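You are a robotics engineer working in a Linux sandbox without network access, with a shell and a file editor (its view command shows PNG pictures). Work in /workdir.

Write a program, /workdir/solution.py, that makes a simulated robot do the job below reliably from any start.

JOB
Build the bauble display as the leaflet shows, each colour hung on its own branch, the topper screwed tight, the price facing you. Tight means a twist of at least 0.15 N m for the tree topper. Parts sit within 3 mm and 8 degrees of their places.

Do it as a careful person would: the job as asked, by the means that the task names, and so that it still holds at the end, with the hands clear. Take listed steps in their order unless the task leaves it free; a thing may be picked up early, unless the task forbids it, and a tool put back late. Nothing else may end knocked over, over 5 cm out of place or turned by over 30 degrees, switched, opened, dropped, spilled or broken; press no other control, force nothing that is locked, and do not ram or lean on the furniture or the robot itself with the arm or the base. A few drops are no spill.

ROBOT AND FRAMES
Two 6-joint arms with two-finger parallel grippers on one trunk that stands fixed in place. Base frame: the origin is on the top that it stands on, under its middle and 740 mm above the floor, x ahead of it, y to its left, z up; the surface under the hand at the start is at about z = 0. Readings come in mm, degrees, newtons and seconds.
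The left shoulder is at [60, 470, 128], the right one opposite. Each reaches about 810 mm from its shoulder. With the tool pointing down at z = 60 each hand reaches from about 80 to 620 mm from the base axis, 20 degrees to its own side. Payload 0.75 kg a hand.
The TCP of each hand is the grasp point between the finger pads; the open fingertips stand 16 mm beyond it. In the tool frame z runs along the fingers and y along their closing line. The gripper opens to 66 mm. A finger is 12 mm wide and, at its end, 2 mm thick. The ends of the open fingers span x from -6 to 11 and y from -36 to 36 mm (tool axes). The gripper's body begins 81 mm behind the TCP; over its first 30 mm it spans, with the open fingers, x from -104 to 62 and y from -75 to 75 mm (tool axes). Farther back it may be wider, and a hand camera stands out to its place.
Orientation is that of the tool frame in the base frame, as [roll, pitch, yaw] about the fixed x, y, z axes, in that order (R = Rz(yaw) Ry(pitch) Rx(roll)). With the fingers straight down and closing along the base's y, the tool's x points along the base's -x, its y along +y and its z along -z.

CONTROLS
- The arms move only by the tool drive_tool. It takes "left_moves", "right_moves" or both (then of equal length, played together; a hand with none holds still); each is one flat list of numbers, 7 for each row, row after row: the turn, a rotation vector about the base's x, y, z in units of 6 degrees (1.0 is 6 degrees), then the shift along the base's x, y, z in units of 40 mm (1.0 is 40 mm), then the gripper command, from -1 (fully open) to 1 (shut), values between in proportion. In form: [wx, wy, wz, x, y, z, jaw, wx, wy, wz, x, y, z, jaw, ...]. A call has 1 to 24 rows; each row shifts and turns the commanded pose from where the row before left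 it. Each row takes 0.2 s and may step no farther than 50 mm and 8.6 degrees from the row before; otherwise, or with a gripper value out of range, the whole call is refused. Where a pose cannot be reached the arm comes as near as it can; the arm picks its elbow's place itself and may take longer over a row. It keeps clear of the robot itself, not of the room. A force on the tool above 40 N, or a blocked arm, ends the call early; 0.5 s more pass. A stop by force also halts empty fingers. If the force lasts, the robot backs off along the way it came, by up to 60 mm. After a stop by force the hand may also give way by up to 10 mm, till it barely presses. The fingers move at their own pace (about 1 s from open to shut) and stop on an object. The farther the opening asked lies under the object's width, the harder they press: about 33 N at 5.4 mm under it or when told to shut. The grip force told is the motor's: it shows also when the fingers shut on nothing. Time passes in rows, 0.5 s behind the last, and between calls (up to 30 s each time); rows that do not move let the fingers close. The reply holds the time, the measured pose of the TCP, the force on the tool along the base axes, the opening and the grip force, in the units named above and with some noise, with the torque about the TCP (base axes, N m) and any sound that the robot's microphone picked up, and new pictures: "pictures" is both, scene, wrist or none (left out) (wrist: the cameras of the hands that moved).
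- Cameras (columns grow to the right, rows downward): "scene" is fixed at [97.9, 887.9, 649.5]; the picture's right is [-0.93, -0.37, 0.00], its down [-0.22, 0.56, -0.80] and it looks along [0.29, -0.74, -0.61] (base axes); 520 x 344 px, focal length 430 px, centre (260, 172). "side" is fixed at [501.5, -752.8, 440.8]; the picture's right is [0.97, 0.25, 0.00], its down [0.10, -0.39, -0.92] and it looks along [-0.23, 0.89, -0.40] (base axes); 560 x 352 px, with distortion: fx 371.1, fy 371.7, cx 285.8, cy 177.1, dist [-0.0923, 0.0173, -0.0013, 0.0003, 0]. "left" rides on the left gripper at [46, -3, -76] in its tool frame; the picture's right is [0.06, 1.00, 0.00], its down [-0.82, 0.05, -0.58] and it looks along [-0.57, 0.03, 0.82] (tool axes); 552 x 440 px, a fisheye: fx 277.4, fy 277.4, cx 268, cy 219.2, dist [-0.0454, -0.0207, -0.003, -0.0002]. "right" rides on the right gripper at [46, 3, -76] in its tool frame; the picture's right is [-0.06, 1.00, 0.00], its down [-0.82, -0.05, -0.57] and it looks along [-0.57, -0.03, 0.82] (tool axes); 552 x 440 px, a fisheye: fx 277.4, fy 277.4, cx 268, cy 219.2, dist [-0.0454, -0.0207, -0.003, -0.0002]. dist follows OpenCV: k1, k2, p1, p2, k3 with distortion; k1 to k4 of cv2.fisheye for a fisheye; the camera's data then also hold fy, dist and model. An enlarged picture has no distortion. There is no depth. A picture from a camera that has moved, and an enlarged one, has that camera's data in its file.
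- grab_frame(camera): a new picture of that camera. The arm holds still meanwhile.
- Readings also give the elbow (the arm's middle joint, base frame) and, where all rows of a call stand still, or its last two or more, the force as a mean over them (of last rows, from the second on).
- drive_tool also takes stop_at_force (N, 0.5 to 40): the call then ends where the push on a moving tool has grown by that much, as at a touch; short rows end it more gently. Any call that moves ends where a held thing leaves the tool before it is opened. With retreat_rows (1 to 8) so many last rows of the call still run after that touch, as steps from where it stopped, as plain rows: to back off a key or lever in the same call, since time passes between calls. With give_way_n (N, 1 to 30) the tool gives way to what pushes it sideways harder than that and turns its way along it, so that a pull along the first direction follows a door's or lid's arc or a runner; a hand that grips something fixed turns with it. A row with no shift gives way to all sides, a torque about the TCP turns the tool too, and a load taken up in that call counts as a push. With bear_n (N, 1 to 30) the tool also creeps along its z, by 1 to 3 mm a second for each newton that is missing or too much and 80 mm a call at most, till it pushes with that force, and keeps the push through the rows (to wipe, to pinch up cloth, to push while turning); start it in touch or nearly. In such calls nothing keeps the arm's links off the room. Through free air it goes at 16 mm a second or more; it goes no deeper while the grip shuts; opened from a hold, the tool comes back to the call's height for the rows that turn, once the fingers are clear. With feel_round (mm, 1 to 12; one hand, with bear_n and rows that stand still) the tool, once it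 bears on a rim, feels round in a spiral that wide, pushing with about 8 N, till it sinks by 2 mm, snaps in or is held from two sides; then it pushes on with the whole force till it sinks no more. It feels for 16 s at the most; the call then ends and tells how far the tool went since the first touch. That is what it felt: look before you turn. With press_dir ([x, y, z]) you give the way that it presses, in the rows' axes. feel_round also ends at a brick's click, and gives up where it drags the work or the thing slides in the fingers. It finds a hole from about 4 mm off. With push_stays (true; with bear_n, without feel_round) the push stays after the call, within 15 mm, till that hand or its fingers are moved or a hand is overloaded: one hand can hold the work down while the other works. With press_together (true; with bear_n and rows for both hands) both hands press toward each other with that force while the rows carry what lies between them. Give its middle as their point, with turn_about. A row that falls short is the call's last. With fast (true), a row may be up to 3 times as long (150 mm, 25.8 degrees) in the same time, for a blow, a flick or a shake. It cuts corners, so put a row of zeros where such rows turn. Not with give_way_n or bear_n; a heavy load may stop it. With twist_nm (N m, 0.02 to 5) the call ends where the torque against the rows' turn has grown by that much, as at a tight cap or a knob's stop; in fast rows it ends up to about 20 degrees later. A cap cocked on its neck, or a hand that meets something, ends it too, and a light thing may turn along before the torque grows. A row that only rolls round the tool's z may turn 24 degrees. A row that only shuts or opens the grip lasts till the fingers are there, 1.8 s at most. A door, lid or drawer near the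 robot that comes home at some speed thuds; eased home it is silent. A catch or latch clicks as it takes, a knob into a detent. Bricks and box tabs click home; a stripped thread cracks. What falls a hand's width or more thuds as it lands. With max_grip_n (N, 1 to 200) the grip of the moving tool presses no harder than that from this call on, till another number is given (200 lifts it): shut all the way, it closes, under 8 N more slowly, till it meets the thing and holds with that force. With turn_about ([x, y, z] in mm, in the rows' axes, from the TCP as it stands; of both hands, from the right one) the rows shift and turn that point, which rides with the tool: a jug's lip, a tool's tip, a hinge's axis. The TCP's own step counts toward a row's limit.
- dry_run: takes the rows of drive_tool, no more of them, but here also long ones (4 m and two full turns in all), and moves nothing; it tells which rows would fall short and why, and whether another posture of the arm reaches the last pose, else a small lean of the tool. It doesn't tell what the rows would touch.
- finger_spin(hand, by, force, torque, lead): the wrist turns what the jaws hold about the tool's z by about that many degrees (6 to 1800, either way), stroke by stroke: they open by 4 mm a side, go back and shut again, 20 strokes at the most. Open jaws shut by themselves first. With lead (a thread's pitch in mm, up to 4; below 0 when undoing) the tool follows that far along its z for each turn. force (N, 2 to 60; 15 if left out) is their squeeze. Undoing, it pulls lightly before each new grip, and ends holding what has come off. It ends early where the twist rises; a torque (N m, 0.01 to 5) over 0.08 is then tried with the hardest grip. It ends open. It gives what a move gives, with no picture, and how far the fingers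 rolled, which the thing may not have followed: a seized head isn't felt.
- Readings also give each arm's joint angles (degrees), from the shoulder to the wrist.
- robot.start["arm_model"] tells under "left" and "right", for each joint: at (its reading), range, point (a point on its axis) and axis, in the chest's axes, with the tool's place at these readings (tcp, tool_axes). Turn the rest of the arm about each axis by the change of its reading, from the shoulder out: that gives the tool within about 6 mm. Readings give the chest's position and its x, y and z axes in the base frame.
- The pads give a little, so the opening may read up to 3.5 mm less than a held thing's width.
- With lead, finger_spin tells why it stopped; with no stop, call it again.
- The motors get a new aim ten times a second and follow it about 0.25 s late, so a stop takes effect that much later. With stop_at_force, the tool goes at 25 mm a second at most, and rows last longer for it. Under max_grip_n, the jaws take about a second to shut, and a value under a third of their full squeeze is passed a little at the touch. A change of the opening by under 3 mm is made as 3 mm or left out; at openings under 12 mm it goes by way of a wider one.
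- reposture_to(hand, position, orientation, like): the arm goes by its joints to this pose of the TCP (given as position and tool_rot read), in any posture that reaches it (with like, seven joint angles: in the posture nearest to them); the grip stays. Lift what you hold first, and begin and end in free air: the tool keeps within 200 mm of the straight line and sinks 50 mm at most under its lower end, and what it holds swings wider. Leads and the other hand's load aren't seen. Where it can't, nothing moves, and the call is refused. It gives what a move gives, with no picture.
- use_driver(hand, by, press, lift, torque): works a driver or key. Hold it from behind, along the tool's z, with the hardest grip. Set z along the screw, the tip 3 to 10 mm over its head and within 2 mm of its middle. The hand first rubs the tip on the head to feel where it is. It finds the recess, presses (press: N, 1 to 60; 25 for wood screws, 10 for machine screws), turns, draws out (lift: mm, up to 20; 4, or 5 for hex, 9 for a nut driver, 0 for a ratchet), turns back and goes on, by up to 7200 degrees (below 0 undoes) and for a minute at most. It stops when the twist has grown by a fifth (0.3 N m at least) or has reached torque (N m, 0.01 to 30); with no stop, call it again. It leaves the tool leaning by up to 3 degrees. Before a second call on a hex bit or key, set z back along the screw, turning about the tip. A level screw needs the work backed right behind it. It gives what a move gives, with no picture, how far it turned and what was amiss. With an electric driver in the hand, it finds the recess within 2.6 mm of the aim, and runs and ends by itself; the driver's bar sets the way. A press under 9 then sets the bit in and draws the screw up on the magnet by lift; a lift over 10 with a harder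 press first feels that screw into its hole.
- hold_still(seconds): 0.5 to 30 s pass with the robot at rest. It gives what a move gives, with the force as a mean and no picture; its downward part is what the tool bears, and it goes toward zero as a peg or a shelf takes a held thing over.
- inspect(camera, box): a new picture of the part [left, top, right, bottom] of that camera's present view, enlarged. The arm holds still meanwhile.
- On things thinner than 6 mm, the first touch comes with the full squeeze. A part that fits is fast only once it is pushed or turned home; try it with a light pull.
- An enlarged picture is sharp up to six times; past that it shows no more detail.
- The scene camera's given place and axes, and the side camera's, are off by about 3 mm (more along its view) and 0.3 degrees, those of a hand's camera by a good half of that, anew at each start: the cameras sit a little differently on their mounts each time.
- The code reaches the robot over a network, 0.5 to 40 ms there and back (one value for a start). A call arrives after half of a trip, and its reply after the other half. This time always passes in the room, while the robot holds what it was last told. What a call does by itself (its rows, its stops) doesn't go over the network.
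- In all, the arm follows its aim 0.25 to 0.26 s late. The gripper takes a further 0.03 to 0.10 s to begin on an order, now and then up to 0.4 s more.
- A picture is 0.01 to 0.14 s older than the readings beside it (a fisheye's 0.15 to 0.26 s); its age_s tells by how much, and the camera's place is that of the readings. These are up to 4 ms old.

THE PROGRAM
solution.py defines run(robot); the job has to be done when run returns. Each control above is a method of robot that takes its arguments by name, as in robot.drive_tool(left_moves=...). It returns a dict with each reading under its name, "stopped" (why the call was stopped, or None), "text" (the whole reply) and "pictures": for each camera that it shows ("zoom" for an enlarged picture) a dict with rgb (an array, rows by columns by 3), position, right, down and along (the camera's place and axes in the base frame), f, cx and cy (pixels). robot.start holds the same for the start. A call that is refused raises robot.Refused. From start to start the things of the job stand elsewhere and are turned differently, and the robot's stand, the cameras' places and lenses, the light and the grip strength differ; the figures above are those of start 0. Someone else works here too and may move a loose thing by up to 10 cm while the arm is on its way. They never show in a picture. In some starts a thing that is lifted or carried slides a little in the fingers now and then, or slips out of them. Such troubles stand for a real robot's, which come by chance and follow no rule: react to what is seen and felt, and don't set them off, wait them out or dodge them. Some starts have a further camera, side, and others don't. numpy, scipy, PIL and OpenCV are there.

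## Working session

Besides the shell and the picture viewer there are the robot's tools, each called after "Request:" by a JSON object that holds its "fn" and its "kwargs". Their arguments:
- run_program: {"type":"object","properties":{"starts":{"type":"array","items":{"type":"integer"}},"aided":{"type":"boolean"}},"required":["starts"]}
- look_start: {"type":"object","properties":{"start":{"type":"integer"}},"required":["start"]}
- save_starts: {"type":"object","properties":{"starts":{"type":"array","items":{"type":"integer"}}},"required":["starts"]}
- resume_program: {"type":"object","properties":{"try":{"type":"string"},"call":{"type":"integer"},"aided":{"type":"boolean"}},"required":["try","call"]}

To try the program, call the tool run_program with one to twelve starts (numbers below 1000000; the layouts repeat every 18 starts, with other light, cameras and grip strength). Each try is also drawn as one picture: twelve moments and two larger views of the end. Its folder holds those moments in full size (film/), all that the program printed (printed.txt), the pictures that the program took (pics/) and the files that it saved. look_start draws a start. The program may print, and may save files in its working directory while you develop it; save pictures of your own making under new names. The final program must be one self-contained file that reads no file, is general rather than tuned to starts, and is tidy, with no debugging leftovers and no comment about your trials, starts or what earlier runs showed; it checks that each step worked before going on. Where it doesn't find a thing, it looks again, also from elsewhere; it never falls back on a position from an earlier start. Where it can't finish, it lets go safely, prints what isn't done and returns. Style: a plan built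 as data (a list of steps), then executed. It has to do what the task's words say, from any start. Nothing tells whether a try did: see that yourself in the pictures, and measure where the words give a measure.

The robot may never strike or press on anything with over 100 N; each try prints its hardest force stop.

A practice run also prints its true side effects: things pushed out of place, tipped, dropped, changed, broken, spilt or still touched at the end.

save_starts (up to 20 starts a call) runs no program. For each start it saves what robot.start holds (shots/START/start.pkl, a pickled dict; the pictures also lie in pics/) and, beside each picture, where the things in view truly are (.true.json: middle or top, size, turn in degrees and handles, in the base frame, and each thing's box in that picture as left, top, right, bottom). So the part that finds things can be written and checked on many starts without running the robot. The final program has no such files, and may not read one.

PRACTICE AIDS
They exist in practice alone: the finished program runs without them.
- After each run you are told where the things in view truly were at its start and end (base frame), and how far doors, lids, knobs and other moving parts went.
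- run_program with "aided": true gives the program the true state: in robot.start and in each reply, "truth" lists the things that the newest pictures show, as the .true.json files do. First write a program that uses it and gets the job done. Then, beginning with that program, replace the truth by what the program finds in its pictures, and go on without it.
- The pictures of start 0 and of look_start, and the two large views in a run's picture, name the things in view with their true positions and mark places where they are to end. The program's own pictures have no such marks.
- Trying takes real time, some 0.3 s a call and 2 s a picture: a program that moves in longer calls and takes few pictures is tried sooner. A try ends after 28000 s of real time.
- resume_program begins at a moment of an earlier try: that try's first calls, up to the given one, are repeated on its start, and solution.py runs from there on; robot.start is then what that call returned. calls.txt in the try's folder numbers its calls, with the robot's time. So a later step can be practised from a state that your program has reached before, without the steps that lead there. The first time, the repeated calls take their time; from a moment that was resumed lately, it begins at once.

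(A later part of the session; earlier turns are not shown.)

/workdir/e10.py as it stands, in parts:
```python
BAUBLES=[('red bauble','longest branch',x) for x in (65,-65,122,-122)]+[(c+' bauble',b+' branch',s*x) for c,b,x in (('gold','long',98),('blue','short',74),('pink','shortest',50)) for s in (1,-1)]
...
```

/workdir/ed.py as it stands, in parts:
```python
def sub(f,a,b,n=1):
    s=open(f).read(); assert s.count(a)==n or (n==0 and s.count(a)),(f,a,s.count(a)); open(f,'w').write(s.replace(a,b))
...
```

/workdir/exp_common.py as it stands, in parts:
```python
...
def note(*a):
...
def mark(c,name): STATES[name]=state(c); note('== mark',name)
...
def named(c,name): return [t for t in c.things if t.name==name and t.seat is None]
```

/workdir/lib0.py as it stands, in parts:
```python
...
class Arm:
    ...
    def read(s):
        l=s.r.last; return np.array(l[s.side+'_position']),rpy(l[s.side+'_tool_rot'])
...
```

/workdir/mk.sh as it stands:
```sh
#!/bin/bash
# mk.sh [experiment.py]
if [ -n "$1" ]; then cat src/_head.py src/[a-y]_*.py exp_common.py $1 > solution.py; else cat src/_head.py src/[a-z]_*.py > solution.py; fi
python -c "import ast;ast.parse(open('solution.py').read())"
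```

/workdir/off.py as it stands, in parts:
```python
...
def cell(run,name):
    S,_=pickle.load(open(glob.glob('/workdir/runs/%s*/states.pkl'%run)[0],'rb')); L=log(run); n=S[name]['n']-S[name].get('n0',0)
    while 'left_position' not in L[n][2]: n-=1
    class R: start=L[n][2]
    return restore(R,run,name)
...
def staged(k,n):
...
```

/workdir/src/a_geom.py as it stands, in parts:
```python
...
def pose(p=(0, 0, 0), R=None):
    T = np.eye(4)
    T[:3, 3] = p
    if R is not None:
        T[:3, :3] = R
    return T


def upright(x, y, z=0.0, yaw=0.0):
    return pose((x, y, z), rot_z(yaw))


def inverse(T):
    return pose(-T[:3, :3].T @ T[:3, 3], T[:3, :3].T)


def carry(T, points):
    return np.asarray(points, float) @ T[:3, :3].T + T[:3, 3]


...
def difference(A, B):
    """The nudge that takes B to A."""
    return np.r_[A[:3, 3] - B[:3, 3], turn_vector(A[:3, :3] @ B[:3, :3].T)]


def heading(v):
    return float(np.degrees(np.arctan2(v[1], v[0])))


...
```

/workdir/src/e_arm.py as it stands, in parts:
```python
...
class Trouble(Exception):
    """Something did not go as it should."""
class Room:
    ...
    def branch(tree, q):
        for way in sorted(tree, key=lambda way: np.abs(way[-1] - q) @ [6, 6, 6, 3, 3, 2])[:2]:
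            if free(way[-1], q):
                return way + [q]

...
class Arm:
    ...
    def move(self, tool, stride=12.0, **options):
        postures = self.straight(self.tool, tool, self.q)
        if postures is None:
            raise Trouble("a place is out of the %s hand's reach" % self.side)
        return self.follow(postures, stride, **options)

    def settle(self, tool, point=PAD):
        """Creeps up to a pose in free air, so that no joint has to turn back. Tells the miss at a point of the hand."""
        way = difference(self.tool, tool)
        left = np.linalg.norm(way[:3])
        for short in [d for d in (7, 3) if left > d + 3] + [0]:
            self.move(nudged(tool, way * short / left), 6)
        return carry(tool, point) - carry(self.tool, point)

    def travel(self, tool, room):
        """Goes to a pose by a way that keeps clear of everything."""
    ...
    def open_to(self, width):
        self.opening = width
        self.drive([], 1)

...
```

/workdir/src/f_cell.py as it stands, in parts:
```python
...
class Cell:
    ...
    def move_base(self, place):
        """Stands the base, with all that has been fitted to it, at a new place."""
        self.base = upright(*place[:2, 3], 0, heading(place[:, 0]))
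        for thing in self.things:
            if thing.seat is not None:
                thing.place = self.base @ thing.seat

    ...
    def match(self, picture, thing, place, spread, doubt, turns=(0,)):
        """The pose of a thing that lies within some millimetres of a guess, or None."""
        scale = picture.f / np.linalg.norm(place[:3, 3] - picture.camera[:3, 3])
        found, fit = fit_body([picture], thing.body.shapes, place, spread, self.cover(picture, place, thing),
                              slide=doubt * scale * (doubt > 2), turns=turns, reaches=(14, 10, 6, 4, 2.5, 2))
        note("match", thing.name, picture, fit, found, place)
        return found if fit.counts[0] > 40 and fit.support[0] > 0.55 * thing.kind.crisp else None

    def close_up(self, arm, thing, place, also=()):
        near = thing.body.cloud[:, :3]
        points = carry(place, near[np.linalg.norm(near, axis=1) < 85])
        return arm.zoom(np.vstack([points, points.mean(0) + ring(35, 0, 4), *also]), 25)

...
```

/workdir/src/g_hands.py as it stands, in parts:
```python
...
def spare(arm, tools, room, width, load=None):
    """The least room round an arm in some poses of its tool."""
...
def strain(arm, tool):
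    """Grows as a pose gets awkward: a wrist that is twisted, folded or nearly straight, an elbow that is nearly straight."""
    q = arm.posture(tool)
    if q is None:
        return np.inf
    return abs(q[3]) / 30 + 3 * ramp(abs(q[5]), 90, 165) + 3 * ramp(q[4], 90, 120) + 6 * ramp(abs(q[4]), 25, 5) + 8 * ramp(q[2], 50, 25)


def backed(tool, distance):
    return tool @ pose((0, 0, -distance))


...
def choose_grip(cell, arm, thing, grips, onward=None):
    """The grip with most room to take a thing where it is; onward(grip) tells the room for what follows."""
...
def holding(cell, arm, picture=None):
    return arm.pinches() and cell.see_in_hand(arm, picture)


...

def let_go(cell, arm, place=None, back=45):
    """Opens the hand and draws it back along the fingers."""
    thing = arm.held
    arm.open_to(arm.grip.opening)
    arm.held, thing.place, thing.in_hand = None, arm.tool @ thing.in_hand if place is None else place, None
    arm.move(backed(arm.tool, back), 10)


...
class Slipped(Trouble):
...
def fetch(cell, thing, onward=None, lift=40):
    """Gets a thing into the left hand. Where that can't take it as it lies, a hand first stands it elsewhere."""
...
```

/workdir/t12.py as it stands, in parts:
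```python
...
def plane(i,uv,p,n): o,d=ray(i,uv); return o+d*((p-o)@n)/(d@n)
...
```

```bash
cd /workdir && cat src/h_post.py src/i_tag.py src/j_topper.py src/k_bauble.py
```

```text
# ---------------------------------------------------------------- onto the post

def above_stud(cell, thing, base, yaw, height):
    """The tool's pose that has the held thing on the post's axis, its underside at a height over the stud."""
    return base @ upright(0, 0, STUD_TOP + height + thing.kind.half, yaw) @ inverse(thing.in_hand)


def choose_yaw(cell, thing, seat, extra=(0,)):
    """The turn about the post at which the left hand has most room from the stud down to the seat."""
    arm, room, rated = cell.left, cell.room(cell.left), []
    for symmetry in thing.kind.symmetries:
        yaw = heading((seat @ symmetry)[:, 0])
        heights = np.linspace(10, seat[2, 3] - thing.kind.half - STUD_TOP, 5)
        tools = [above_stud(cell, thing, cell.base, yaw + more, height) for height in heights for more in extra]
        gap = spare(arm, tools + [backed(tools[-1], 45)], room, arm.grip.opening)
        if gap > 0:
            rated.append((min(gap, 12) - max(strain(arm, tool) for tool in tools), yaw))
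    if not rated:
        raise Slipped(arm)
    return max(rated)[1]


def sight_post(cell, thing, yaw):
    """The base's pose as the left hand finds it by the post's top, from either side of it."""
    arm, pictures = cell.left, []
    for aside in (18, -18):
        tool = above_stud(cell, thing, cell.base, yaw, 10) @ pose((0, aside, 0))
        arm.move(tool) if pictures else arm.travel(tool, cell.room(arm))
        pictures.append(cell.close_up(arm, thing, arm.tool @ thing.in_hand, [carry(cell.base, [(0, 0, POST_TOP - 35)])]))
        if not holding(cell, arm, pictures[-1]):
            raise Slipped(arm)
        pictures[-1].cover.append((thing.body.shapes, inverse(arm.mount) @ thing.in_hand, 0.5))
    top, fitted = pose((0, 0, POST_TOP)), [(other.body.shapes, other.place) for other in cell.things if other.seat is not None]
    B = np.block([[np.eye(3), np.radians(np.cross(np.eye(3), -top[:3, 3]).T)], [np.zeros((3, 3)), np.eye(3)]]) * [4, 4, 2, 0.4, 0.4, 0.5]
    base, fit = best_fit(pictures, POST.shapes, cell.base, B @ B.T, fitted, 60, 0.8)
    note("post", pictures, fit, base @ top, cell.base @ top)
    if np.mean(fit.support) < 0.45:
        raise Trouble("the post is not where it was")
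    return base


def onto_stud(cell, thing, yaw, depth):
    """Lowers the held thing some way over the stud, and tells the base's pose as it was found."""
    arm = cell.left
    for _ in range(5):
        base = sight_post(cell, thing, yaw)
        mouth = carry(thing.in_hand, (0, 0, -thing.kind.half))
        for _ in range(2):
            arm.move(above_stud(cell, thing, base, yaw, 8), 6)
            miss = arm.settle(above_stud(cell, thing, base, yaw, 3), mouth)
            arm.move(above_stud(cell, thing, base, yaw, -depth), 3, free=False, rest=1)
            at = carry(inverse(base) @ arm.tool, mouth) - [0, 0, STUD_TOP]
            note("stud", miss, at, cell.reply["left_contact_force"])
            if at[2] < -0.45 * depth:
                return base
            arm.move(above_stud(cell, thing, base, yaw, 14), 5, free=False)
    raise Trouble("the %s does not go onto the stud" % thing.name)


def slide_on(cell, thing, seat):
    """Puts a sleeve or a branch on the post and carries it down to its seat."""
    arm, kind = cell.left, thing.kind
    fetch(cell, thing)
    yaw = choose_yaw(cell, thing, seat)
    base = onto_stud(cell, thing, yaw, 10)

    def lag(height, turned=0.0, stride=4.0):
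        tool = above_stud(cell, thing, base, yaw + turned, height)
        arm.move(tool, stride, free=False, rest=1)
        note("down", height, turned, difference(arm.tool, tool), cell.reply["left_contact_force"], cell.reply["stopped"])
        return arm.tool[2, 3] - tool[2, 3]

    bottom = seat[2, 3] - kind.half - STUD_TOP + 1
    for height in np.linspace(max(bottom, -25), bottom, 2 + int((-25 - bottom) / 40)):
        if not any(lag(height, turned) < 4 for turned in (0, 2, -2, 4, -4)):
            raise Trouble("the %s sticks on the post" % thing.name)
    let_go(cell, arm, base @ upright(0, 0, seat[2, 3], yaw))
    if not cell.see(arm, thing, 6) or abs(carry(inverse(base), thing.place[:3, 3])[2] - seat[2, 3]) > 4:
        raise Trouble("the %s is not on its seat" % thing.name)
    thing.seat = upright(0, 0, seat[2, 3], yaw)
    thing.place = cell.base @ thing.seat


# ---------------------------------------------------------------- the price tag

def sight_slot(cell, thing, seat, end):
    """The base's pose as the left hand finds it by the slot, from either side of it."""
    arm, pictures = cell.left, []
    for aside in (-15, 10):
        tool = cell.base @ shifted(seat, [14 * end, aside, TAB + 14]) @ inverse(thing.in_hand)
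        arm.move(tool) if pictures else arm.travel(tool, cell.room(arm))
        pictures.append(cell.close_up(arm, thing, arm.tool @ thing.in_hand, [carry(cell.base, rectangle(45, 20, BASE_TOP, centre=SLOT[:2]))]))
        if not holding(cell, arm, pictures[-1]):
            raise Slipped(arm)
        pictures[-1].cover.append((thing.body.shapes, inverse(arm.mount) @ thing.in_hand, 0.5))
    base, fit = best_fit(pictures, SLAB.shapes, cell.base, [4, 4, 2, 0.4, 0.4, 1], [(POST.shapes, cell.base)], 50, 0.8)
    note("post", pictures, fit, base @ seat, cell.base @ seat)
    if np.mean(fit.support) < 0.45:
        raise Trouble("the slot is not where it was")
    return base


def feel_into_slot(arm, seat, end, inward, across):
    """Works the held tag's tab into the slot, corner first: that corner finds the slot's side, then its end.

    Tells whether the tab went home.
    """
    corner = np.array([15.0 * end, -2, 0])

    def tool(along, across, height, dip, tip):
        return seat @ pose(corner + [-along * end, across, TAB + height], rot_x(tip) @ rot_y(dip * end)) @ pose(-corner) @ inverse(arm.held.in_hand)

    def press(*numbers):
        arm.move(tool(*numbers), 1.5, free=False)
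        now = inverse(seat) @ arm.tool @ arm.held.in_hand
        note("  tab", np.array(numbers, float), (carry(now, corner) - corner - (0, 0, TAB)) * (-end, 1, 1), turn_vector(now[:3, :3]))
        return (carry(now, corner) - corner - (0, 0, TAB)) * (-end, 1, 1)

    arm.move(tool(inward, across, 12, 7, 7), 8)
    arm.settle(tool(inward, across, 3, 7, 7))
    _, y, z = press(inward, across, -2.5, 7, 7)
    _, y, z = press(inward, -2.5, z - 1.5, 7, 7)
    _, y, z = press(inward, y, z - 4, 7, 3)
    x, y, z = press(-2.5, y, z - 0.5, 7, 1)
    x, y, z = press(x - 1, y, z - 3.5, 6, 0)
    x, y, z = press(x - 0.5, y, z - 3.5, 2, 0)
    return press(x, y, max(z - 4, -TAB - 3), 0, 0)[2] < 3 - TAB


def slot_in(cell, thing, seat):
    """Stands the price tag in its slot."""
    arm = cell.left

    def onward(grip):
        tools = [cell.base @ seat @ pose((0, 0, 3), rot_x(lean) @ rot_y(lean * np.sign(grip.tool[0, 3]))) @ grip.tool for lean in (0, 7)]
        return spare(arm, tools + [backed(tools[0], 45), shifted(tools[0], [0, 0, 30])], cell.room(arm), grip.opening) - strain(arm, tools[0])

    fetch(cell, thing, onward)
    end = np.sign(arm.grip.tool[0, 3])
    for inward, across in ((4, 1.2), (4, 2.5), (6, 0)):
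        base = sight_slot(cell, thing, seat, end)
        mark(cell, "slot")
        if feel_into_slot(arm, base @ seat, end, inward, across):
            break
        arm.move(shifted(arm.tool, [0, 0, 18]), 4, free=False)
    else:
        raise Trouble("the price tag does not go into its slot")
    let_go(cell, arm, base @ seat)
    front = heading(base[:3, 1]) + np.array([0, -15, 15, -30, 30])
    if not cell.go_and_see(arm, carry(thing.place, (0, 0, 20)), (180, 210, 240), front, (20, 10), 12, 0.2) or not cell.see_askew(arm, thing):
        raise Trouble("the price tag is not in its slot")
    miss = difference(thing.place, cell.base @ seat)
    note("tag", miss)
    if abs(miss[2]) > 2.5 or np.linalg.norm(miss[3:]) > 5:
        raise Trouble("the price tag stands askew")
    thing.seat, thing.place = seat, cell.base @ seat


# ---------------------------------------------------------------- the topper

STROKE, NOTCH, TIGHT = 90, 15, 0.32


def topper_gap(cell, thing):
    """Finds the tree anew by its top branch, and tells how high the topper stands over that."""
    arm = cell.left
    branch = max((other for other in cell.things if other.seat is not None), key=lambda other: other.seat[2, 3])
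    picture = cell.close_up(arm, thing, thing.place, [branch.body.cloud_at(branch.place)[:, :3]])
    hub = cell.match(picture, branch, branch.place, [5, 5, 2, 0.5, 0.5, 8], 15, range(-20, 21, 4))
    if hub is None:
        raise Trouble("the tree is not where it was")
    cell.move_base(hub @ inverse(branch.seat))
    found = cell.match(picture, thing, hub @ pose((0, 0, branch.kind.half + 2.5)), [0.7, 0.7, 4, 1, 1, 0.1], 6)
    if found is None:
        raise Trouble("the topper is not on the stud")
    gap = carry(inverse(hub), found[:3, 3])[2] - branch.kind.half
    thing.place = cell.base @ pose((0, 0, POST_TOP + gap))
    return gap


def swing(cell, thing, start, end, stride, press=0.0, **options):
    """Takes the left hand round the topper from one turn to another."""
    arm, postures = cell.left, [cell.left.q]
    for yaw in np.linspace(start, end, 2 + int(abs(end - start) / 8))[1:]:
        postures.append(arm.posture(thing.place @ upright(0, 0, -press, yaw) @ arm.grip.tool, postures[-1]))
        if postures[-1] is None:
            raise Trouble("the left hand cannot reach round the topper")
    arm.follow(postures[1:], stride, **options)


def notches(cell, thing, start, press):
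    """Turns the left hand clockwise, a notch at a time, and tells the turn and the twist that is read after each."""
    for yaw in start - np.arange(NOTCH, STROKE + 1, NOTCH):
        swing(cell, thing, yaw + NOTCH, yaw, 8, press, free=not press, rest=1)
        yield yaw, cell.reply["left_ft_torque"][2]


def stroke(cell, thing, start, friction):
    """Grips the topper and turns it, bearing down to steady the base. Tells the turn at the end and the twist there."""
    arm, twists = cell.left, []
    arm.close()
    for (yaw, reading), idle in zip(notches(cell, thing, start, 4.0), friction):
        twists.append(reading - idle)
        if twists[-1] > TIGHT or sum(twist > TIGHT / 2 for twist in twists) > 2:
            break
    note("stroke", np.array(twists) * 10, difference(arm.tool, thing.place @ upright(0, 0, 0, yaw) @ arm.grip.tool), arm.width)
    return yaw, twists[-1]


def screw_on(cell, thing, seat):
    """Sets the topper on the stud and screws it down, stroke by stroke, till it is tight."""
    arm = cell.left
    fetch(cell, thing)
    start = choose_yaw(cell, thing, seat, (0, -STROKE / 2, -STROKE))
    base = onto_stud(cell, thing, start, 9)
    let_go(cell, arm, base @ pose((0, 0, POST_TOP + 4.5)), 0)
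    topper_gap(cell, thing)
    friction = [reading for _, reading in notches(cell, thing, start, 0.0)]
    yaw, enough = start - STROKE, TIGHT
    for _ in range(45):
        swing(cell, thing, yaw, start, 20)
        yaw, twist = stroke(cell, thing, start, friction)
        if twist > TIGHT and thing.place[2, 3] > POST_TOP + 2.5:
            swing(cell, thing, yaw, start, 10, free=False)
            yaw = start
        arm.drive([arm.trail.aim(arm.read)])
        arm.open_to(arm.grip.opening)
        before, gap = cell.base, topper_gap(cell, thing)
        turned = difference(cell.base, before)[5]
        note("gap", gap, difference(cell.base, before))
        start, yaw = start - turned, yaw - turned
        if twist > enough and gap < 1.8:
            break
        if turned < -5:
            enough = max(0.2, enough - 0.06)
    else:
        raise Trouble("the topper does not get tight")
    arm.move(backed(arm.tool, 60), 10)
    thing.seat = seat
    cell.move_base(cell.base)


# ---------------------------------------------------------------- the baubles

# Places of the rod in the plane of the hook (toward its opening, up): clear of it, in its mouth, in it, and bearing it.
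CLEAR, MOUTH, INSIDE, BORNE = (16, 37), (2, 42.5), (0, 48), (0, 54.4)


def by_rod(hanger, rod, along=0.0):
    """A bauble's pose that has the rod at some place in the hook's plane; hanger is the pose of its place on the rod."""
    return hanger @ pose((-rod[0], along, -rod[1]))


def ways_in(branch, x, side):
    """The pose of a place on a branch, and the ways by which a bauble can get behind the rod there, each as a list of poses."""
    hanger = branch.place @ upright(x, 0, 0, 90 * side)
    outward = -side * np.sign(x)
    from_end = [by_rod(hanger, CLEAR, outward * along) for along in np.linspace(branch.kind.end + 26 - abs(x), 0, 5)]
    from_above = [by_rod(hanger, rod) for rod in ((36, -30), (36, -10), (34, 15), CLEAR)]
    return hanger, [from_end, from_above]


def choose_way(cell, thing, branch, x, in_hand):
    """The side of the branch and the way in that leave most room, with that room."""
    arm, rated = cell.left, []
    room, bare = cell.room(arm, [thing]), cell.room(arm, [thing, branch])
    for side in (1, -1):
        hanger, ways = ways_in(branch, x, side)
        hooked = by_rod(hanger, INSIDE) @ inverse(in_hand)
        for k, way in enumerate(ways):
            tools = [place @ inverse(in_hand) for place in way]
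            gap = min(spare(arm, tools, room, 2, (thing.body, in_hand)), spare(arm, [hooked, backed(hooked, 50)], bare, thing.kind.grips[0].opening))
            rated.append((min(gap, 6) - 0.5 * k - max(strain(arm, tool) for tool in tools) / 4, gap, side, k))
    return max(rated)[1:]


def sight_branch(cell, thing, branch, x, doubt):
    """Looks at the held bauble and at the beads between which it is to hang."""
    arm = cell.left
    picture = cell.close_up(arm, thing, arm.tool @ thing.in_hand, [carry(branch.place, [(x - 25, 0, 0), (x + 25, 0, 0)])])
    if not holding(cell, arm, picture):
        raise Slipped(arm)
    found = cell.match(picture, branch, branch.place, [doubt / 2, doubt / 2, 1.5, 0.3, 1, doubt / 4], doubt)
    if found is None:
        raise Trouble("the %s is not where it was" % branch.name)
    branch.place = found


def hang(cell, thing, branch, x):
    """Hangs a bauble on a branch, midway between the beads at x."""
    arm = cell.left
    fetch(cell, thing, lambda grip: choose_way(cell, thing, branch, x, inverse(grip.tool))[0])
    gap, side, k = choose_way(cell, thing, branch, x, thing.in_hand)
    note("dry", thing.name[:2], round(gap), side, k)
    if gap < 0:
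        raise Slipped(arm)
    arm.travel(ways_in(branch, x, side)[1][k][0] @ inverse(thing.in_hand), cell.room(arm))
    sight_branch(cell, thing, branch, x, 8)
    for place in ways_in(branch, x, side)[1][k][1:]:
        arm.move(place @ inverse(thing.in_hand))
    sight_branch(cell, thing, branch, x, 3)
    mark(cell, "prehook")
    hanger = ways_in(branch, x, side)[0]
    for rod in (MOUTH, INSIDE):
        miss = arm.settle(by_rod(hanger, rod) @ inverse(thing.in_hand))
        note("hook", miss @ hanger[:3, :3])
    let_go(cell, arm, by_rod(hanger, BORNE), 30)
    for _ in range(3):
        picture = cell.close_up(arm, thing, thing.place, [carry(branch.place, [(x - 25, 0, 0), (x + 25, 0, 0)])])
        found = cell.match(picture, thing, thing.place, [3, 3, 2, 4, 4, 8], 6)
        at = cell.match(picture, branch, branch.place, [1, 1, 1.5, 0.3, 1, 1], 3)
        if found is not None and at is not None:
            note("hung", difference(inverse(at @ upright(x, 0, -BORNE[1], 90 * side)) @ found, pose()))
    thing.seat = inverse(cell.base) @ thing.place
    arm.move(backed(arm.tool, 20))
```

```bash
cd /workdir && cat exp_common.py e8.py e10.py off.py ed.py ov.py t33.py t34.py
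```

```text
import pickle,sys,time,traceback
LOG=[]
class Rec:
    def __init__(s,robot): s.r=robot; s.start=robot.start; s.Refused=robot.Refused; LOG.append(('start',{},robot.start))
    def __getattr__(s,n):
        def f(**k):
            r=getattr(s.r,n)(**k); LOG.append((n,k,{a:b for a,b in r.items() if a not in('pictures','truth')}))
            return r
        return f
np.set_printoptions(precision=1,suppress=True,linewidth=200)
PICS=[]; FITS=[]; STATES={}; LAST=[None]; BASECALL=[0]
_pi=Picture.__init__
def _rec(self,data,tint,camera=None,cover=()):
    _pi(self,data,tint,camera,cover); self.index=len(PICS); PICS.append((data,tint,self.camera,[(p,m) for s,p,m in cover],LAST[0]))
Picture.__init__=_rec
_call=Cell.call
def _c(self,control,**k):
    r=_call(self,control,**k); LAST[0]=(control,k.get('camera'),self.reply['left_grip_width'],self.reply['right_grip_width'],len(LOG)-1); return r
Cell.call=_c
NOTES=open('notes.txt','w')
def ncall(): return BASECALL[0]+len(LOG)-1
def note(*a):
    out=[]
    if a[0]=='match': a=(a[0],a[1],[a[2]],a[3],difference(a[4],a[5]))
    if a[0]=='post': a=(a[0],a[1],a[2],difference(a[3],a[4]))
    for x in a:
        if isinstance(x,list) and x and isinstance(x[0],Picture): out.append('pic'+','.join(str(p.index) for p in x))
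        elif isinstance(x,Fit):
            out.append('sup '+','.join('%.2f/%d'%sc for sc in zip(x.support,x.counts))); i=0
            for o,pl in zip(getattr(x,'outlines',[]),x.places(x.x)):
                if len(o.uv): FITS.append((o.picture.index,o.pixels(pl),x.found[i:i+len(o.uv)])); i+=len(o.uv)
        elif isinstance(x,float): out.append('%.1f'%x)
        elif isinstance(x,(list,np.ndarray)): out.append('['+' '.join('%.1f'%v for v in np.ravel(x))+']')
        else: out.append(str(x))
    print(ncall(),*out,file=NOTES,flush=True)
def state(c):
    return dict(base=c.base,surveyed=c.surveyed,things=[(t.place,t.in_hand,t.seat) for t in c.things],n=ncall(),n0=BASECALL[0],
        arms={a.side:dict(offsets=a.offsets,opening=a.opening,grip=a.grip and dict(tool=a.grip.tool,span=a.grip.span,opening=a.grip.opening),aim=a.aim,trail=(a.trail.push.copy(),a.trail.state.copy(),a.trail.doubt.copy()),tint=a.tint,mount=a.mount,told_mount=a.told_mount,held=a.held and c.things.index(a.held)) for a in (c.left,c.right)})
def mark(c,name): STATES[name]=state(c); note('== mark',name)
def restore(robot,run,name):
    import glob
    S,first=pickle.load(open(glob.glob('/workdir/runs/%s*/states.pkl'%run)[0],'rb')); S=S[name]
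    now=robot.start; robot.start=first; c=Cell(robot); c.reply=now; BASECALL[0]=S['n']
    c.base,c.surveyed=S['base'],S['surveyed']
    for t,x in zip(c.things,S['things']): t.place,t.in_hand,t.seat=x
    for a in (c.left,c.right):
        d=dict(S['arms'][a.side]); a.trail.push,a.trail.state,a.trail.doubt=d.pop('trail'); g=d.pop('grip',None); a.grip=g and type('G',(),g)(); a.__dict__.update(d); a.held=None if a.held is None else c.things[a.held]; a.read=read_joints(a.side,now)
    return c
def save(robot,extra=None):
    pickle.dump(LOG,open('log.pkl','wb')); pickle.dump((PICS,dict(extra or {},fits=FITS)),open('pics.pkl','wb')); pickle.dump((STATES,robot.start),open('states.pkl','wb'))
def named(c,name): return [t for t in c.things if t.name==name and t.seat is None]
def run(robot):
    robot=Rec(robot)
    try:
        c=Cell(robot); c.prepare()
        mark(c,'ready')
        slot_in(c,named(c,'price tag')[0],upright(0,-48,22)); mark(c,'tag')
        for k,(n,z,yaw) in enumerate([('long sleeve',67.5,0),('longest branch',112,0),('short sleeve',137,0),('long branch',162,90),('short sleeve',187,0),('short branch',212,0),('short sleeve',237,0),('shortest branch',262,90)]):
            slide_on(c,named(c,n)[0],upright(0,0,z,yaw)); mark(c,'p%d'%k)
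        fetch(c,named(c,'topper')[0]); mark(c,'topper')
    except Exception: print(traceback.format_exc()[-500:])
    finally: save(robot)
BAUBLES=[('red bauble','longest branch',x) for x in (65,-65,122,-122)]+[(c+' bauble',b+' branch',s*x) for c,b,x in (('gold','long',98),('blue','short',74),('pink','shortest',50)) for s in (1,-1)]
def run(robot):
    robot=Rec(robot)
    try:
        c=restore(robot,'029_start9','tree')
        for k,(n,b,x) in enumerate(BAUBLES[:2]):
            hang(c,named(c,n)[0],[t for t in c.things if t.name==b][0],x); mark(c,'b%d'%k)
    except Exception: print(traceback.format_exc()[-500:])
    finally: save(robot)
# offline cell from a mark: c=cell(run,mark)
from dev import *
exec(compile(open('/workdir/solution.py').read().replace("NOTES=open('notes.txt','w')","NOTES=sys.stdout"),'solution.py','exec'))
np.set_printoptions(precision=1,suppress=True,linewidth=200)
def cell(run,name):
    S,_=pickle.load(open(glob.glob('/workdir/runs/%s*/states.pkl'%run)[0],'rb')); L=log(run); n=S[name]['n']-S[name].get('n0',0)
    while 'left_position' not in L[n][2]: n-=1
    class R: start=L[n][2]
    return restore(R,run,name)
TREE=[('price tag',upright(0,-48,22)),('long sleeve',upright(0,0,67.5)),('longest branch',upright(0,0,112)),('short sleeve',upright(0,0,137)),('long branch',upright(0,0,162,90)),('short sleeve',upright(0,0,187)),('short branch',upright(0,0,212)),('short sleeve',upright(0,0,237)),('shortest branch',upright(0,0,262,90)),('topper',upright(0,0,269))]
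def staged(k,n):
    LAY=pickle.load(open('/workdir/layouts.pkl','rb'))
    class R: start=pickle.load(open(f'/workdir/shots/{k}/start.pkl','rb'))
    c=Cell(R); c.base=LAY[k][0]; c.surveyed=True
    for t,p in zip(c.things,LAY[k][1]): t.place=p
    for a in (c.left,c.right): a.read=a.posture(PARKED[a.side])
    for name,seat in TREE[:n]:
        t=named(c,name)[0]; t.seat=seat; t.place=c.base@seat
    return c
def why(c,arm,tool,width,without=(),load=None):
    q=arm.posture(tool)
    if q is None: return 'unreachable'
    out={}
    for nm,cl in [(t.name+str(i),t.body.cloud_at(t.place)) for i,t in enumerate(c.things) if t.place is not None and t not in without]+[('post',POST.cloud_at(c.base)),('slab',SLAB.cloud_at(c.base)),('leaflet',LEAFLET.cloud),('trunk',TRUNK.cloud)]:
        out[nm+'/f']=fingers(round(width)).gap(tool,cl); out[nm+'/p']=PALM.gap(tool,cl)-5
        out[nm+'/l']=min((l.distance(cl[:,:3])-cl[:,3]).min()-15 for l in limbs(arm.side,q))
        if load: out[nm+'/load']=load[0].gap(tool@load[1],cl)
    return [(k,round(v,1)) for k,v in sorted(out.items(),key=lambda kv:kv[1])[:2]]
def sub(f,a,b,n=1):
    s=open(f).read(); assert s.count(a)==n or (n==0 and s.count(a)),(f,a,s.count(a)); open(f,'w').write(s.replace(a,b))
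def cut(f,a,b,new):
    s=open(f).read(); i=s.index(a); j=s.index(b,i) if b else len(s); open(f,'w').write(s[:i]+new+s[j:])
# ov.py RUN out idx... : pictures with their fitted outlines
from dev import *
import cv2
from sheet import sheet
P,X=pickle.load(open(glob.glob(f'/workdir/runs/{sys.argv[1]}*/pics.pkl')[0],'rb'))
ims=[]; idx=[int(i) for i in sys.argv[2:]]
for i in idx:
    im=np.clip(P[i][0]['rgb']/P[i][1]*1.25,0,255).astype(np.uint8).copy()
    if not os.environ.get('RAW'):
      for k,uv,found in X['fits']:
        if k==i:
            for (u,v),f in zip(uv,found): cv2.circle(im,(int(u*16),int(v*16)),12,(0,255,255) if f else (255,0,255),-1,cv2.LINE_AA,4)
    ims.append(im)
n=len(ims); sheet(ims,'v/a.png',min(n,3 if n<=6 else 4),float(os.environ.get('S',0.8 if n<=6 else 0.65)),idx)
from off import *
import time
for k in range(18):
    c=staged(k,10); out=[]; t0=time.time()
    for n,b,x in BAUBLES:
        br=[t for t in c.things if t.name==b][0]; t=named(c,n)[0]
        g=choose_grip(c,c.left,t,t.kind.grips,lambda grip: choose_way(c,t,br,x,inverse(grip.tool))[0])
        if g is None: out.append('NOGRIP'); g=t.kind.grips[0]
        gap,side,w=choose_way(c,t,br,x,inverse(g.tool)); h=ways_in(br,x,side)[0]
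        out.append('%d:%.0f/%d/%d'%(t.kind.grips.index(g),gap,round(heading(h[:,0])),w))
        t.place=by_rod(h,BORNE); t.seat=inverse(c.base)@t.place
    print(k,round(heading(c.base[:,0])),*out,round(time.time()-t0),flush=True)
from off import *
import json
for k in range(18):
    T=json.load(open(f'shots/{k}/pics/000_scene.true.json')); T=T if isinstance(T,list) else list(T.values())[0]
    b=[t for t in T if 'base' in str(t.get('name'))]
    c=staged(k,10); print(k,c.base[:2,3],round(heading(c.base[:,0])),[(t.get('middle'),t.get('turn',t.get('turned'))) for t in b])
for k in (0,13):
  c=staged(k,10)
  for n,b,x in BAUBLES[:2]:
    br=[t for t in c.things if t.name==b][0]; t=named(c,n)[0]
    for g in t.kind.grips:
      for side in (1,-1):
        h,ways=ways_in(br,x,side)
        if h[0,0]>0: continue
        print(k,x,round(180-lean(g.tool)),[why(c,c.left,p@g.tool,2,[t],(t.body,inverse(g.tool)))[0] for p in ways[0][2:]],why(c,c.left,by_rod(h,INSIDE)@g.tool,14,[t,br]),why(c,c.left,backed(by_rod(h,INSIDE)@g.tool,50),14,[t,br]))
```

```bash
cd /workdir && export OMP_NUM_THREADS=1 OPENBLAS_NUM_THREADS=1 && ./mk.sh e10.py && python - <<'E'
s=open('t34.py').read()
i=s.index('for k in range(18)'); j=s.index('for k in (0,13)')
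open('t34.py','w').write(s[:i]+s[j:])
E
python t34.py; cat dev.py | head -40; cat sheet.py
```

```text
0 65 41 [('longest branch0/load', np.float64(5.7)), ('short branch2/p', np.float64(3.9)), ('short sleeve7/p', np.float64(2.3))] [('long branch1/p', np.float64(3.6)), ('short branch2/p', np.float64(11.4))] [('shortest branch3/p', np.float64(-0.5)), ('topper8/p', np.float64(23.0))]
0 65 38 [('short branch2/f', np.float64(3.7)), ('short sleeve7/p', np.float64(0.5)), ('short sleeve7/p', np.float64(-2.6))] [('long branch1/p', np.float64(5.2)), ('short branch2/p', np.float64(8.7))] [('shortest branch3/p', np.float64(-8.5)), ('topper8/p', np.float64(19.6))]
0 65 44 [('longest branch0/load', np.float64(5.7)), ('short sleeve7/p', np.float64(5.8)), ('short sleeve7/p', np.float64(5.0))] [('long branch1/p', np.float64(-1.1)), ('short branch2/p', np.float64(15.3))] [('shortest branch3/p', np.float64(7.4)), ('long branch1/p', np.float64(25.6))]
0 65 48 [('longest branch0/load', np.float64(5.7)), ('long branch1/p', np.float64(5.7)), ('long branch1/p', np.float64(3.8))] [('long branch1/p', np.float64(-7.7)), ('topper8/p', np.float64(17.0))] [('shortest branch3/p', np.float64(17.7)), ('long branch1/p', np.float64(22.6))]
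0 -65 41 [('longest branch0/load', np.float64(5.7)), ('short sleeve7/p', np.float64(3.8)), ('short sleeve7/p', np.float64(2.3))] [('long branch1/p', np.float64(3.6)), ('short branch2/p', np.float64(11.4))] [('shortest branch3/p', np.float64(-0.5)), ('topper8/p', np.float64(23.0))]
0 -65 38 [('short branch2/f', np.float64(3.7)), ('short sleeve7/p', np.float64(1.9)), ('short sleeve7/p', np.float64(-2.6))] [('long branch1/p', np.float64(5.2)), ('short branch2/p', np.float64(8.7))] [('shortest branch3/p', np.float64(-8.5)), ('topper8/p', np.float64(19.6))]
0 -65 44 [('longest branch0/load', np.float64(5.7)), ('short sleeve7/p', np.float64(5.9)), ('short sleeve7/p', np.float64(5.0))] [('long branch1/p', np.float64(-1.1)), ('short branch2/p', np.float64(15.3))] [('shortest branch3/p', np.float64(7.4)), ('long branch1/p', np.float64(25.6))]
0 -65 48 [('longest branch0/load', np.float64(5.7)), ('long branch1/p', np.float64(5.7)), ('long branch1/p', np.float64(3.8))] [('long branch1/p', np.float64(-7.7)), ('topper8/p', np.float64(17.0))] [('shortest branch3/p', np.float64(17.7)), ('long branch1/p', np.float64(22.6))]
13 65 41 [('longest branch0/load', np.float64(5.7)), ('short branch2/p', np.float64(3.9)), ('short sleeve7/p', np.float64(2.3))] [('long branch1/p', np.float64(3.6)), ('short branch2/p', np.float64(11.4))] [('shortest branch3/p', np.float64(-0.5)), ('topper8/p', np.float64(23.0))]
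13 65 38 [('short branch2/f', np.float64(3.7)), ('short sleeve7/p', np.float64(0.5)), ('short sleeve7/p', np.float64(-2.6))] [('long branch1/p', np.float64(5.2)), ('short branch2/p', np.float64(8.7))] [('shortest branch3/p', np.float64(-8.5)), ('topper8/p', np.float64(19.6))]
13 65 44 [('longest branch0/load', np.float64(5.7)), ('short sleeve7/p', np.float64(5.8)), ('short sleeve7/p', np.float64(5.0))] [('long branch1/p', np.float64(-1.1)), ('short branch2/p', np.float64(15.3))] [('shortest branch3/p', np.float64(7.4)), ('long branch1/p', np.float64(25.6))]
13 65 48 [('longest branch0/load', np.float64(5.7)), ('long branch1/p', np.float64(5.7)), ('long branch1/p', np.float64(3.8))] [('long branch1/p', np.float64(-7.7)), ('topper8/p', np.float64(17.0))] [('shortest branch3/p', np.float64(17.7)), ('long branch1/p', np.float64(22.6))]
13 -65 41 [('longest branch0/load', np.float64(5.7)), ('short sleeve7/p', np.float64(3.8)), ('short sleeve7/p', np.float64(2.3))] [('long branch1/p', np.float64(3.6)), ('short branch2/p', np.float64(11.4))] [('shortest branch3/p', np.float64(-0.5)), ('topper8/p', np.float64(23.0))]
13 -65 38 [('short branch2/f', np.float64(3.7)), ('short sleeve7/p', np.float64(1.9)), ('short sleeve7/p', np.float64(-2.6))] [('long branch1/p', np.float64(5.2)), ('short branch2/p', np.float64(8.7))] [('shortest branch3/p', np.float64(-8.5)), ('topper8/p', np.float64(19.6))]
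13 -65 44 [('longest branch0/load', np.float64(5.7)), ('short sleeve7/p', np.float64(5.9)), ('short sleeve7/p', np.float64(5.0))] [('long branch1/p', np.float64(-1.1)), ('short branch2/p', np.float64(15.3))] [('shortest branch3/p', np.float64(7.4)), ('long branch1/p', np.float64(25.6))]
13 -65 48 [('longest branch0/load', np.float64(5.7)), ('long branch1/p', np.float64(5.7)), ('long branch1/p', np.float64(3.8))] [('long branch1/p', np.float64(-7.7)), ('topper8/p', np.float64(17.0))] [('shortest branch3/p', np.float64(17.7)), ('long branch1/p', np.float64(22.6))]
import pickle,glob,os,sys
import numpy as np
np.set_printoptions(precision=2,suppress=True,linewidth=170)
def load(*names):
    g=sys._getframe(1).f_globals
    for n in ('_head',)+names: 
        f=glob.glob(f'/workdir/src/{n}*.py')[0]; exec(compile(open(f).read(),f,'exec'),g)
def log(run): return pickle.load(open(glob.glob(f'/workdir/runs/{run}*/log.pkl')[0],'rb'))
def draw(fit,k=0,scale=1,gain=1.2):
    import cv2
    pics=[]
    for o in fit.outlines:
        if not any(o.picture is p for p in pics): pics.append(o.picture)
    pic=pics[k]; im=cv2.resize(np.clip(pic.colour*gain,0,255).astype(np.uint8),None,fx=scale,fy=scale,interpolation=cv2.INTER_CUBIC)
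    P=fit.places(fit.x); i=0
    for o,pl in zip(fit.outlines,P):
        n=len(o.uv)
        if o.picture is pic:
            for (u,v),f in zip(o.pixels(pl),fit.found[i:i+n]): cv2.circle(im,(int(((u+.5)*scale-.5)*16),int(((v+.5)*scale-.5)*16)),14,(0,255,255) if f else (255,0,255),-1,cv2.LINE_AA,4)
        i+=n
    return im
def campose(p):
    from scipy.spatial.transform import Rotation
    T=np.eye(4); T[:3,3]=p['position']; T[:3,:3]=Rotation.from_matrix(np.array([p['right'],p['down'],p['along']]).T).as_matrix(); return T
def pics(run):
    import sys
    G=sys._getframe(1).f_globals
    P,X=pickle.load(open(glob.glob(f'/workdir/runs/{run}*/pics.pkl')[0],'rb'))
    class Lazy:
        def __init__(s): s.c={}; s.raw=P
        def __len__(s): return len(P)
        def __getitem__(s,i):
            if i not in s.c:
                d,t,c,cov,last=P[i]; w=last and last[2 if last[1]=='left' else 3]
                s.c[i]=G['Picture'](d,t,c,[(G['fingers'](round(w+1)).shapes,p,m) for p,m in cov[:1]])
            return s.c[i]
    return Lazy(),X
import sys
from PIL import Image, ImageDraw
def sheet(files, out, cols=3, scale=1, labels=None):
    ims=[Image.open(f).convert('RGB') if isinstance(f,str) else Image.fromarray(f) for f in files]
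    w=int(max(i.width for i in ims)*scale);h=int(max(i.height for i in ims)*scale)
    rows=(len(ims)+cols-1)//cols
    S=Image.new('RGB',(w*cols,h*rows))
    for k,i in enumerate(ims):
        i=i.resize((int(i.width*scale),int(i.height*scale)),Image.LANCZOS)
        d=ImageDraw.Draw(i); d.text((3,3),str(labels[k]) if labels else (files[k][-40:] if isinstance(files[k],str) else str(k)),fill=(255,255,0))
        S.paste(i,((k%cols)*w,(k//cols)*h))
    S.save(out)
if __name__=='__main__':
    sheet(sys.argv[4:],sys.argv[1],int(sys.argv[2]),float(sys.argv[3]))
```

View /workdir/start0/pics/000_scene.png

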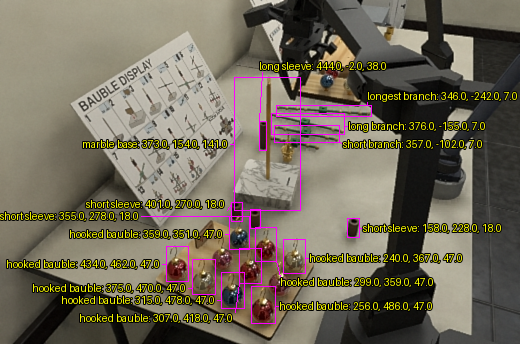

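```bash
cd /workdir && export OMP_NUM_THREADS=1 OPENBLAS_NUM_THREADS=1 && cat > src/k_bauble.py <<'E'


# ---------------------------------------------------------------- the baubles

# Places of the rod in the plane of the hook (toward its opening, up): clear of it, in its mouth, in it, and bearing it.
CLEAR, MOUTH, INSIDE, BORNE = (16, 37), (2, 42.5), (0, 48), (0, 54.4)
RELEASE, RETREAT = 9.0, 28.0


def by_rod(branch, x, facing, rod):
    """The pose of a bauble at x along a branch, its hook turned to some facing, that has the rod at some place in the hook's plane."""
    across = rod[0] / np.sin(np.radians(facing))
    return branch.place @ upright(x, 0, 0, facing) @ pose((-abs(across), 0, -rod[1]))


def way_in(branch, x, facing):
    """Poses by which a bauble gets behind the rod from the branch's free end."""
    return [by_rod(branch, at, facing, CLEAR) for at in np.linspace(np.sign(x) * (branch.kind.end + 26), x, 5)]


def choose_facing(cell, thing, branch, x, in_hand):
    """The facing of the hook that leaves most room, with that room."""
    arm, rated = cell.left, []
    room, bare = cell.room(arm, [thing]), cell.room(arm, [thing, branch])
    for side, askew in product((90, -90), (0, 10, -10, 20, -20)):
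        tools = [place @ inverse(in_hand) for place in way_in(branch, x, side + askew)]
        hooked = by_rod(branch, x, side + askew, INSIDE) @ inverse(in_hand)
        gap = min(spare(arm, tools, room, 2, (thing.body, in_hand)), spare(arm, [hooked, backed(hooked, RETREAT)], bare, RELEASE))
        rated.append((min(gap, 4) - abs(askew) / 10 - max(strain(arm, tool) for tool in tools) / 4, gap, side + askew))
    return max(rated)[1:]


def sight_branch(cell, thing, branch, x, doubt):
    """Looks at the held bauble and at the beads between which it is to hang."""
    arm = cell.left
    picture = cell.close_up(arm, thing, arm.tool @ thing.in_hand, [carry(branch.place, [(x - 25, 0, 0), (x + 25, 0, 0)])])
    if not holding(cell, arm, picture):
        raise Slipped(arm)
    found = cell.match(picture, branch, branch.place, [doubt / 2, doubt / 2, 1.5, 0.3, 1, doubt / 4], doubt)
    if found is None:
        raise Trouble("the %s is not where it was" % branch.name)
    branch.place = found


def hang(cell, thing, branch, x):
    """Hangs a bauble on a branch, midway between the beads at x."""
    arm = cell.left
    fetch(cell, thing, lambda grip: choose_facing(cell, thing, branch, x, inverse(grip.tool))[0])
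    mark(cell, "held")
    gap, facing = choose_facing(cell, thing, branch, x, thing.in_hand)
    note("dry", thing.name[:2], round(gap), facing)
    if gap < 0:
        raise Slipped(arm)
    arm.travel(way_in(branch, x, facing)[0] @ inverse(thing.in_hand), cell.room(arm))
    sight_branch(cell, thing, branch, x, 8)
    arm.move(way_in(branch, x, facing)[-1] @ inverse(thing.in_hand))
    sight_branch(cell, thing, branch, x, 3)
    mark(cell, "prehook")
    for rod in (MOUTH, INSIDE):
        miss = arm.settle(by_rod(branch, x, facing, rod) @ inverse(thing.in_hand))
        note("hook", miss @ branch.place[:3, :3])
        picture = cell.close_up(arm, thing, arm.tool @ thing.in_hand, [carry(branch.place, [(x - 25, 0, 0), (x + 25, 0, 0)])])
        holding(cell, arm, picture)
        cell.match(picture, branch, branch.place, [1, 1, 1.5, 0.3, 1, 1], 3)
    arm.grip.opening = RELEASE
    let_go(cell, arm, by_rod(branch, x, facing, BORNE), RETREAT)
    for _ in range(3):
        picture = cell.close_up(arm, thing, thing.place, [carry(branch.place, [(x - 25, 0, 0), (x + 25, 0, 0)])])
        found = cell.match(picture, thing, thing.place, [3, 3, 2, 4, 4, 8], 6)
        at = cell.match(picture, branch, branch.place, [1, 1, 1.5, 0.3, 1, 1], 3)
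        if found is not None and at is not None:
            note("hung", difference(inverse(at @ upright(x, 0, -BORNE[1], facing)) @ found, pose()))
    thing.seat = inverse(cell.base) @ thing.place
E
sed -i 's/    arm.grip.opening = RELEASE\n//' src/k_bauble.py
python - <<'E'
from ed import *
sub('src/k_bauble.py','''    arm.grip.opening = RELEASE
    let_go(cell, arm, by_rod(branch, x, facing, BORNE), RETREAT)''','''    let_go(cell, arm, by_rod(branch, x, facing, BORNE), RETREAT, RELEASE)''')
sub('src/g_hands.py','def let_go(cell, arm, place=None, back=45):','def let_go(cell, arm, place=None, back=45, opening=None):')
sub('src/g_hands.py','''    thing = arm.held
    arm.open_to(arm.grip.opening)''','''    thing = arm.held
    arm.open_to(opening or arm.grip.opening)''')
E
cat > t33.py <<'E'
from off import *
import time
for k in [int(a) for a in sys.argv[1:]] or range(18):
    c=staged(k,10); out=[]; t0=time.time(); c.move_base(c.base@upright(0,0,0,-4))
    for n,b,x in BAUBLES:
        br=[t for t in c.things if t.name==b][0]; t=named(c,n)[0]
        g=choose_grip(c,c.left,t,t.kind.grips,lambda grip: choose_facing(c,t,br,x,inverse(grip.tool))[0])
        if g is None: out.append('NOGRIP'); g=t.kind.grips[0]
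        gap,f=choose_facing(c,t,br,x,inverse(g.tool))
        out.append('%d:%.0f/%d'%(t.kind.grips.index(g),gap,f))
        t.place=by_rod(br,x,f,BORNE); t.seat=inverse(c.base)@t.place
    print(k,round(heading(c.base[:,0])),*out,round(time.time()-t0),flush=True)
E
./mk.sh e10.py; (python t33.py 0 1 2 3 4 5 6 7 8 > /tmp/a.txt & python t33.py 9 10 11 12 13 14 15 16 17 > /tmp/b.txt; wait); cat /tmp/a.txt /tmp/b.txt
```

```text
0 -86 2:5/-70 2:5/-110 0:6/-90 0:6/-90 0:6/90 0:6/90 1:6/-80 1:6/-100 1:6/90 1:6/90 4
1 -99 2:5/-70 2:5/-110 0:6/-90 0:6/-90 0:6/90 0:6/90 1:6/-80 1:6/-100 1:6/90 1:6/90 4
2 -111 2:5/-70 2:5/-110 0:6/-90 0:6/-90 0:6/90 0:6/90 1:6/-80 1:6/-100 0:5/100 1:6/90 3
3 -109 2:5/-70 2:5/-110 0:6/-90 0:6/-90 0:6/90 0:6/90 1:6/-80 1:6/-100 3:6/90 1:6/90 3
4 -94 2:5/-70 2:5/-110 0:6/-90 0:6/-90 1:4/90 0:6/90 1:6/-80 1:6/-100 2:6/90 1:6/90 3
5 -89 2:5/-70 2:5/-110 0:6/-90 0:6/-90 0:6/90 0:6/90 1:6/-80 1:6/-100 1:6/90 1:6/90 4
6 -85 2:5/-70 2:5/-110 0:6/-90 0:6/-90 0:6/90 0:6/90 1:6/-80 1:6/-100 1:6/90 1:6/90 4
7 -87 NOGRIP 0:-1/-90 2:5/-110 0:6/-90 0:6/-90 0:6/90 0:6/90 2:6/-90 1:6/-100 1:6/90 1:6/90 3
8 -82 0:2/-80 2:5/-110 0:6/-90 0:6/-90 0:6/90 0:6/90 2:6/-90 1:6/-100 1:6/90 1:6/90 3
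9 -98 2:5/-70 2:5/-110 0:6/-90 0:6/-90 0:6/90 0:6/90 1:6/-80 1:6/-100 1:6/90 1:6/90 4
10 -88 2:5/-70 2:5/-110 0:6/-90 0:6/-90 0:6/90 0:6/90 1:6/-80 1:6/-100 1:6/90 1:6/90 4
11 -108 2:5/-70 2:5/-110 0:6/-90 0:6/-90 0:6/90 0:6/90 1:6/-80 1:6/-100 1:6/90 1:6/90 4
12 -94 2:5/-70 2:5/-110 0:6/-90 0:6/-90 0:6/90 0:6/90 1:6/-80 1:6/-100 1:6/90 1:6/90 4
13 -76 NOGRIP 0:-1/-90 2:5/-110 0:6/-90 0:6/-90 0:6/90 0:6/90 2:6/-90 1:6/-100 1:6/90 1:6/90 4
14 -94 2:5/-70 2:5/-110 0:6/-90 0:6/-90 0:6/90 0:6/90 1:6/-80 1:6/-100 1:6/90 1:6/90 4
15 -94 0:2/-80 2:5/-110 0:6/-90 0:6/-90 0:6/90 0:6/90 2:6/-90 1:6/-100 1:6/90 1:6/90 3
16 -132 2:5/-70 2:5/-110 0:6/-90 0:6/-90 NOGRIP 0:-8/110 0:6/90 1:6/-80 1:6/-100 2:6/110 1:6/90 3
17 -97 2:5/-70 2:5/-110 0:6/-90 0:6/-90 0:6/90 0:6/90 1:6/-80 1:6/-100 1:6/90 1:6/90 3
```

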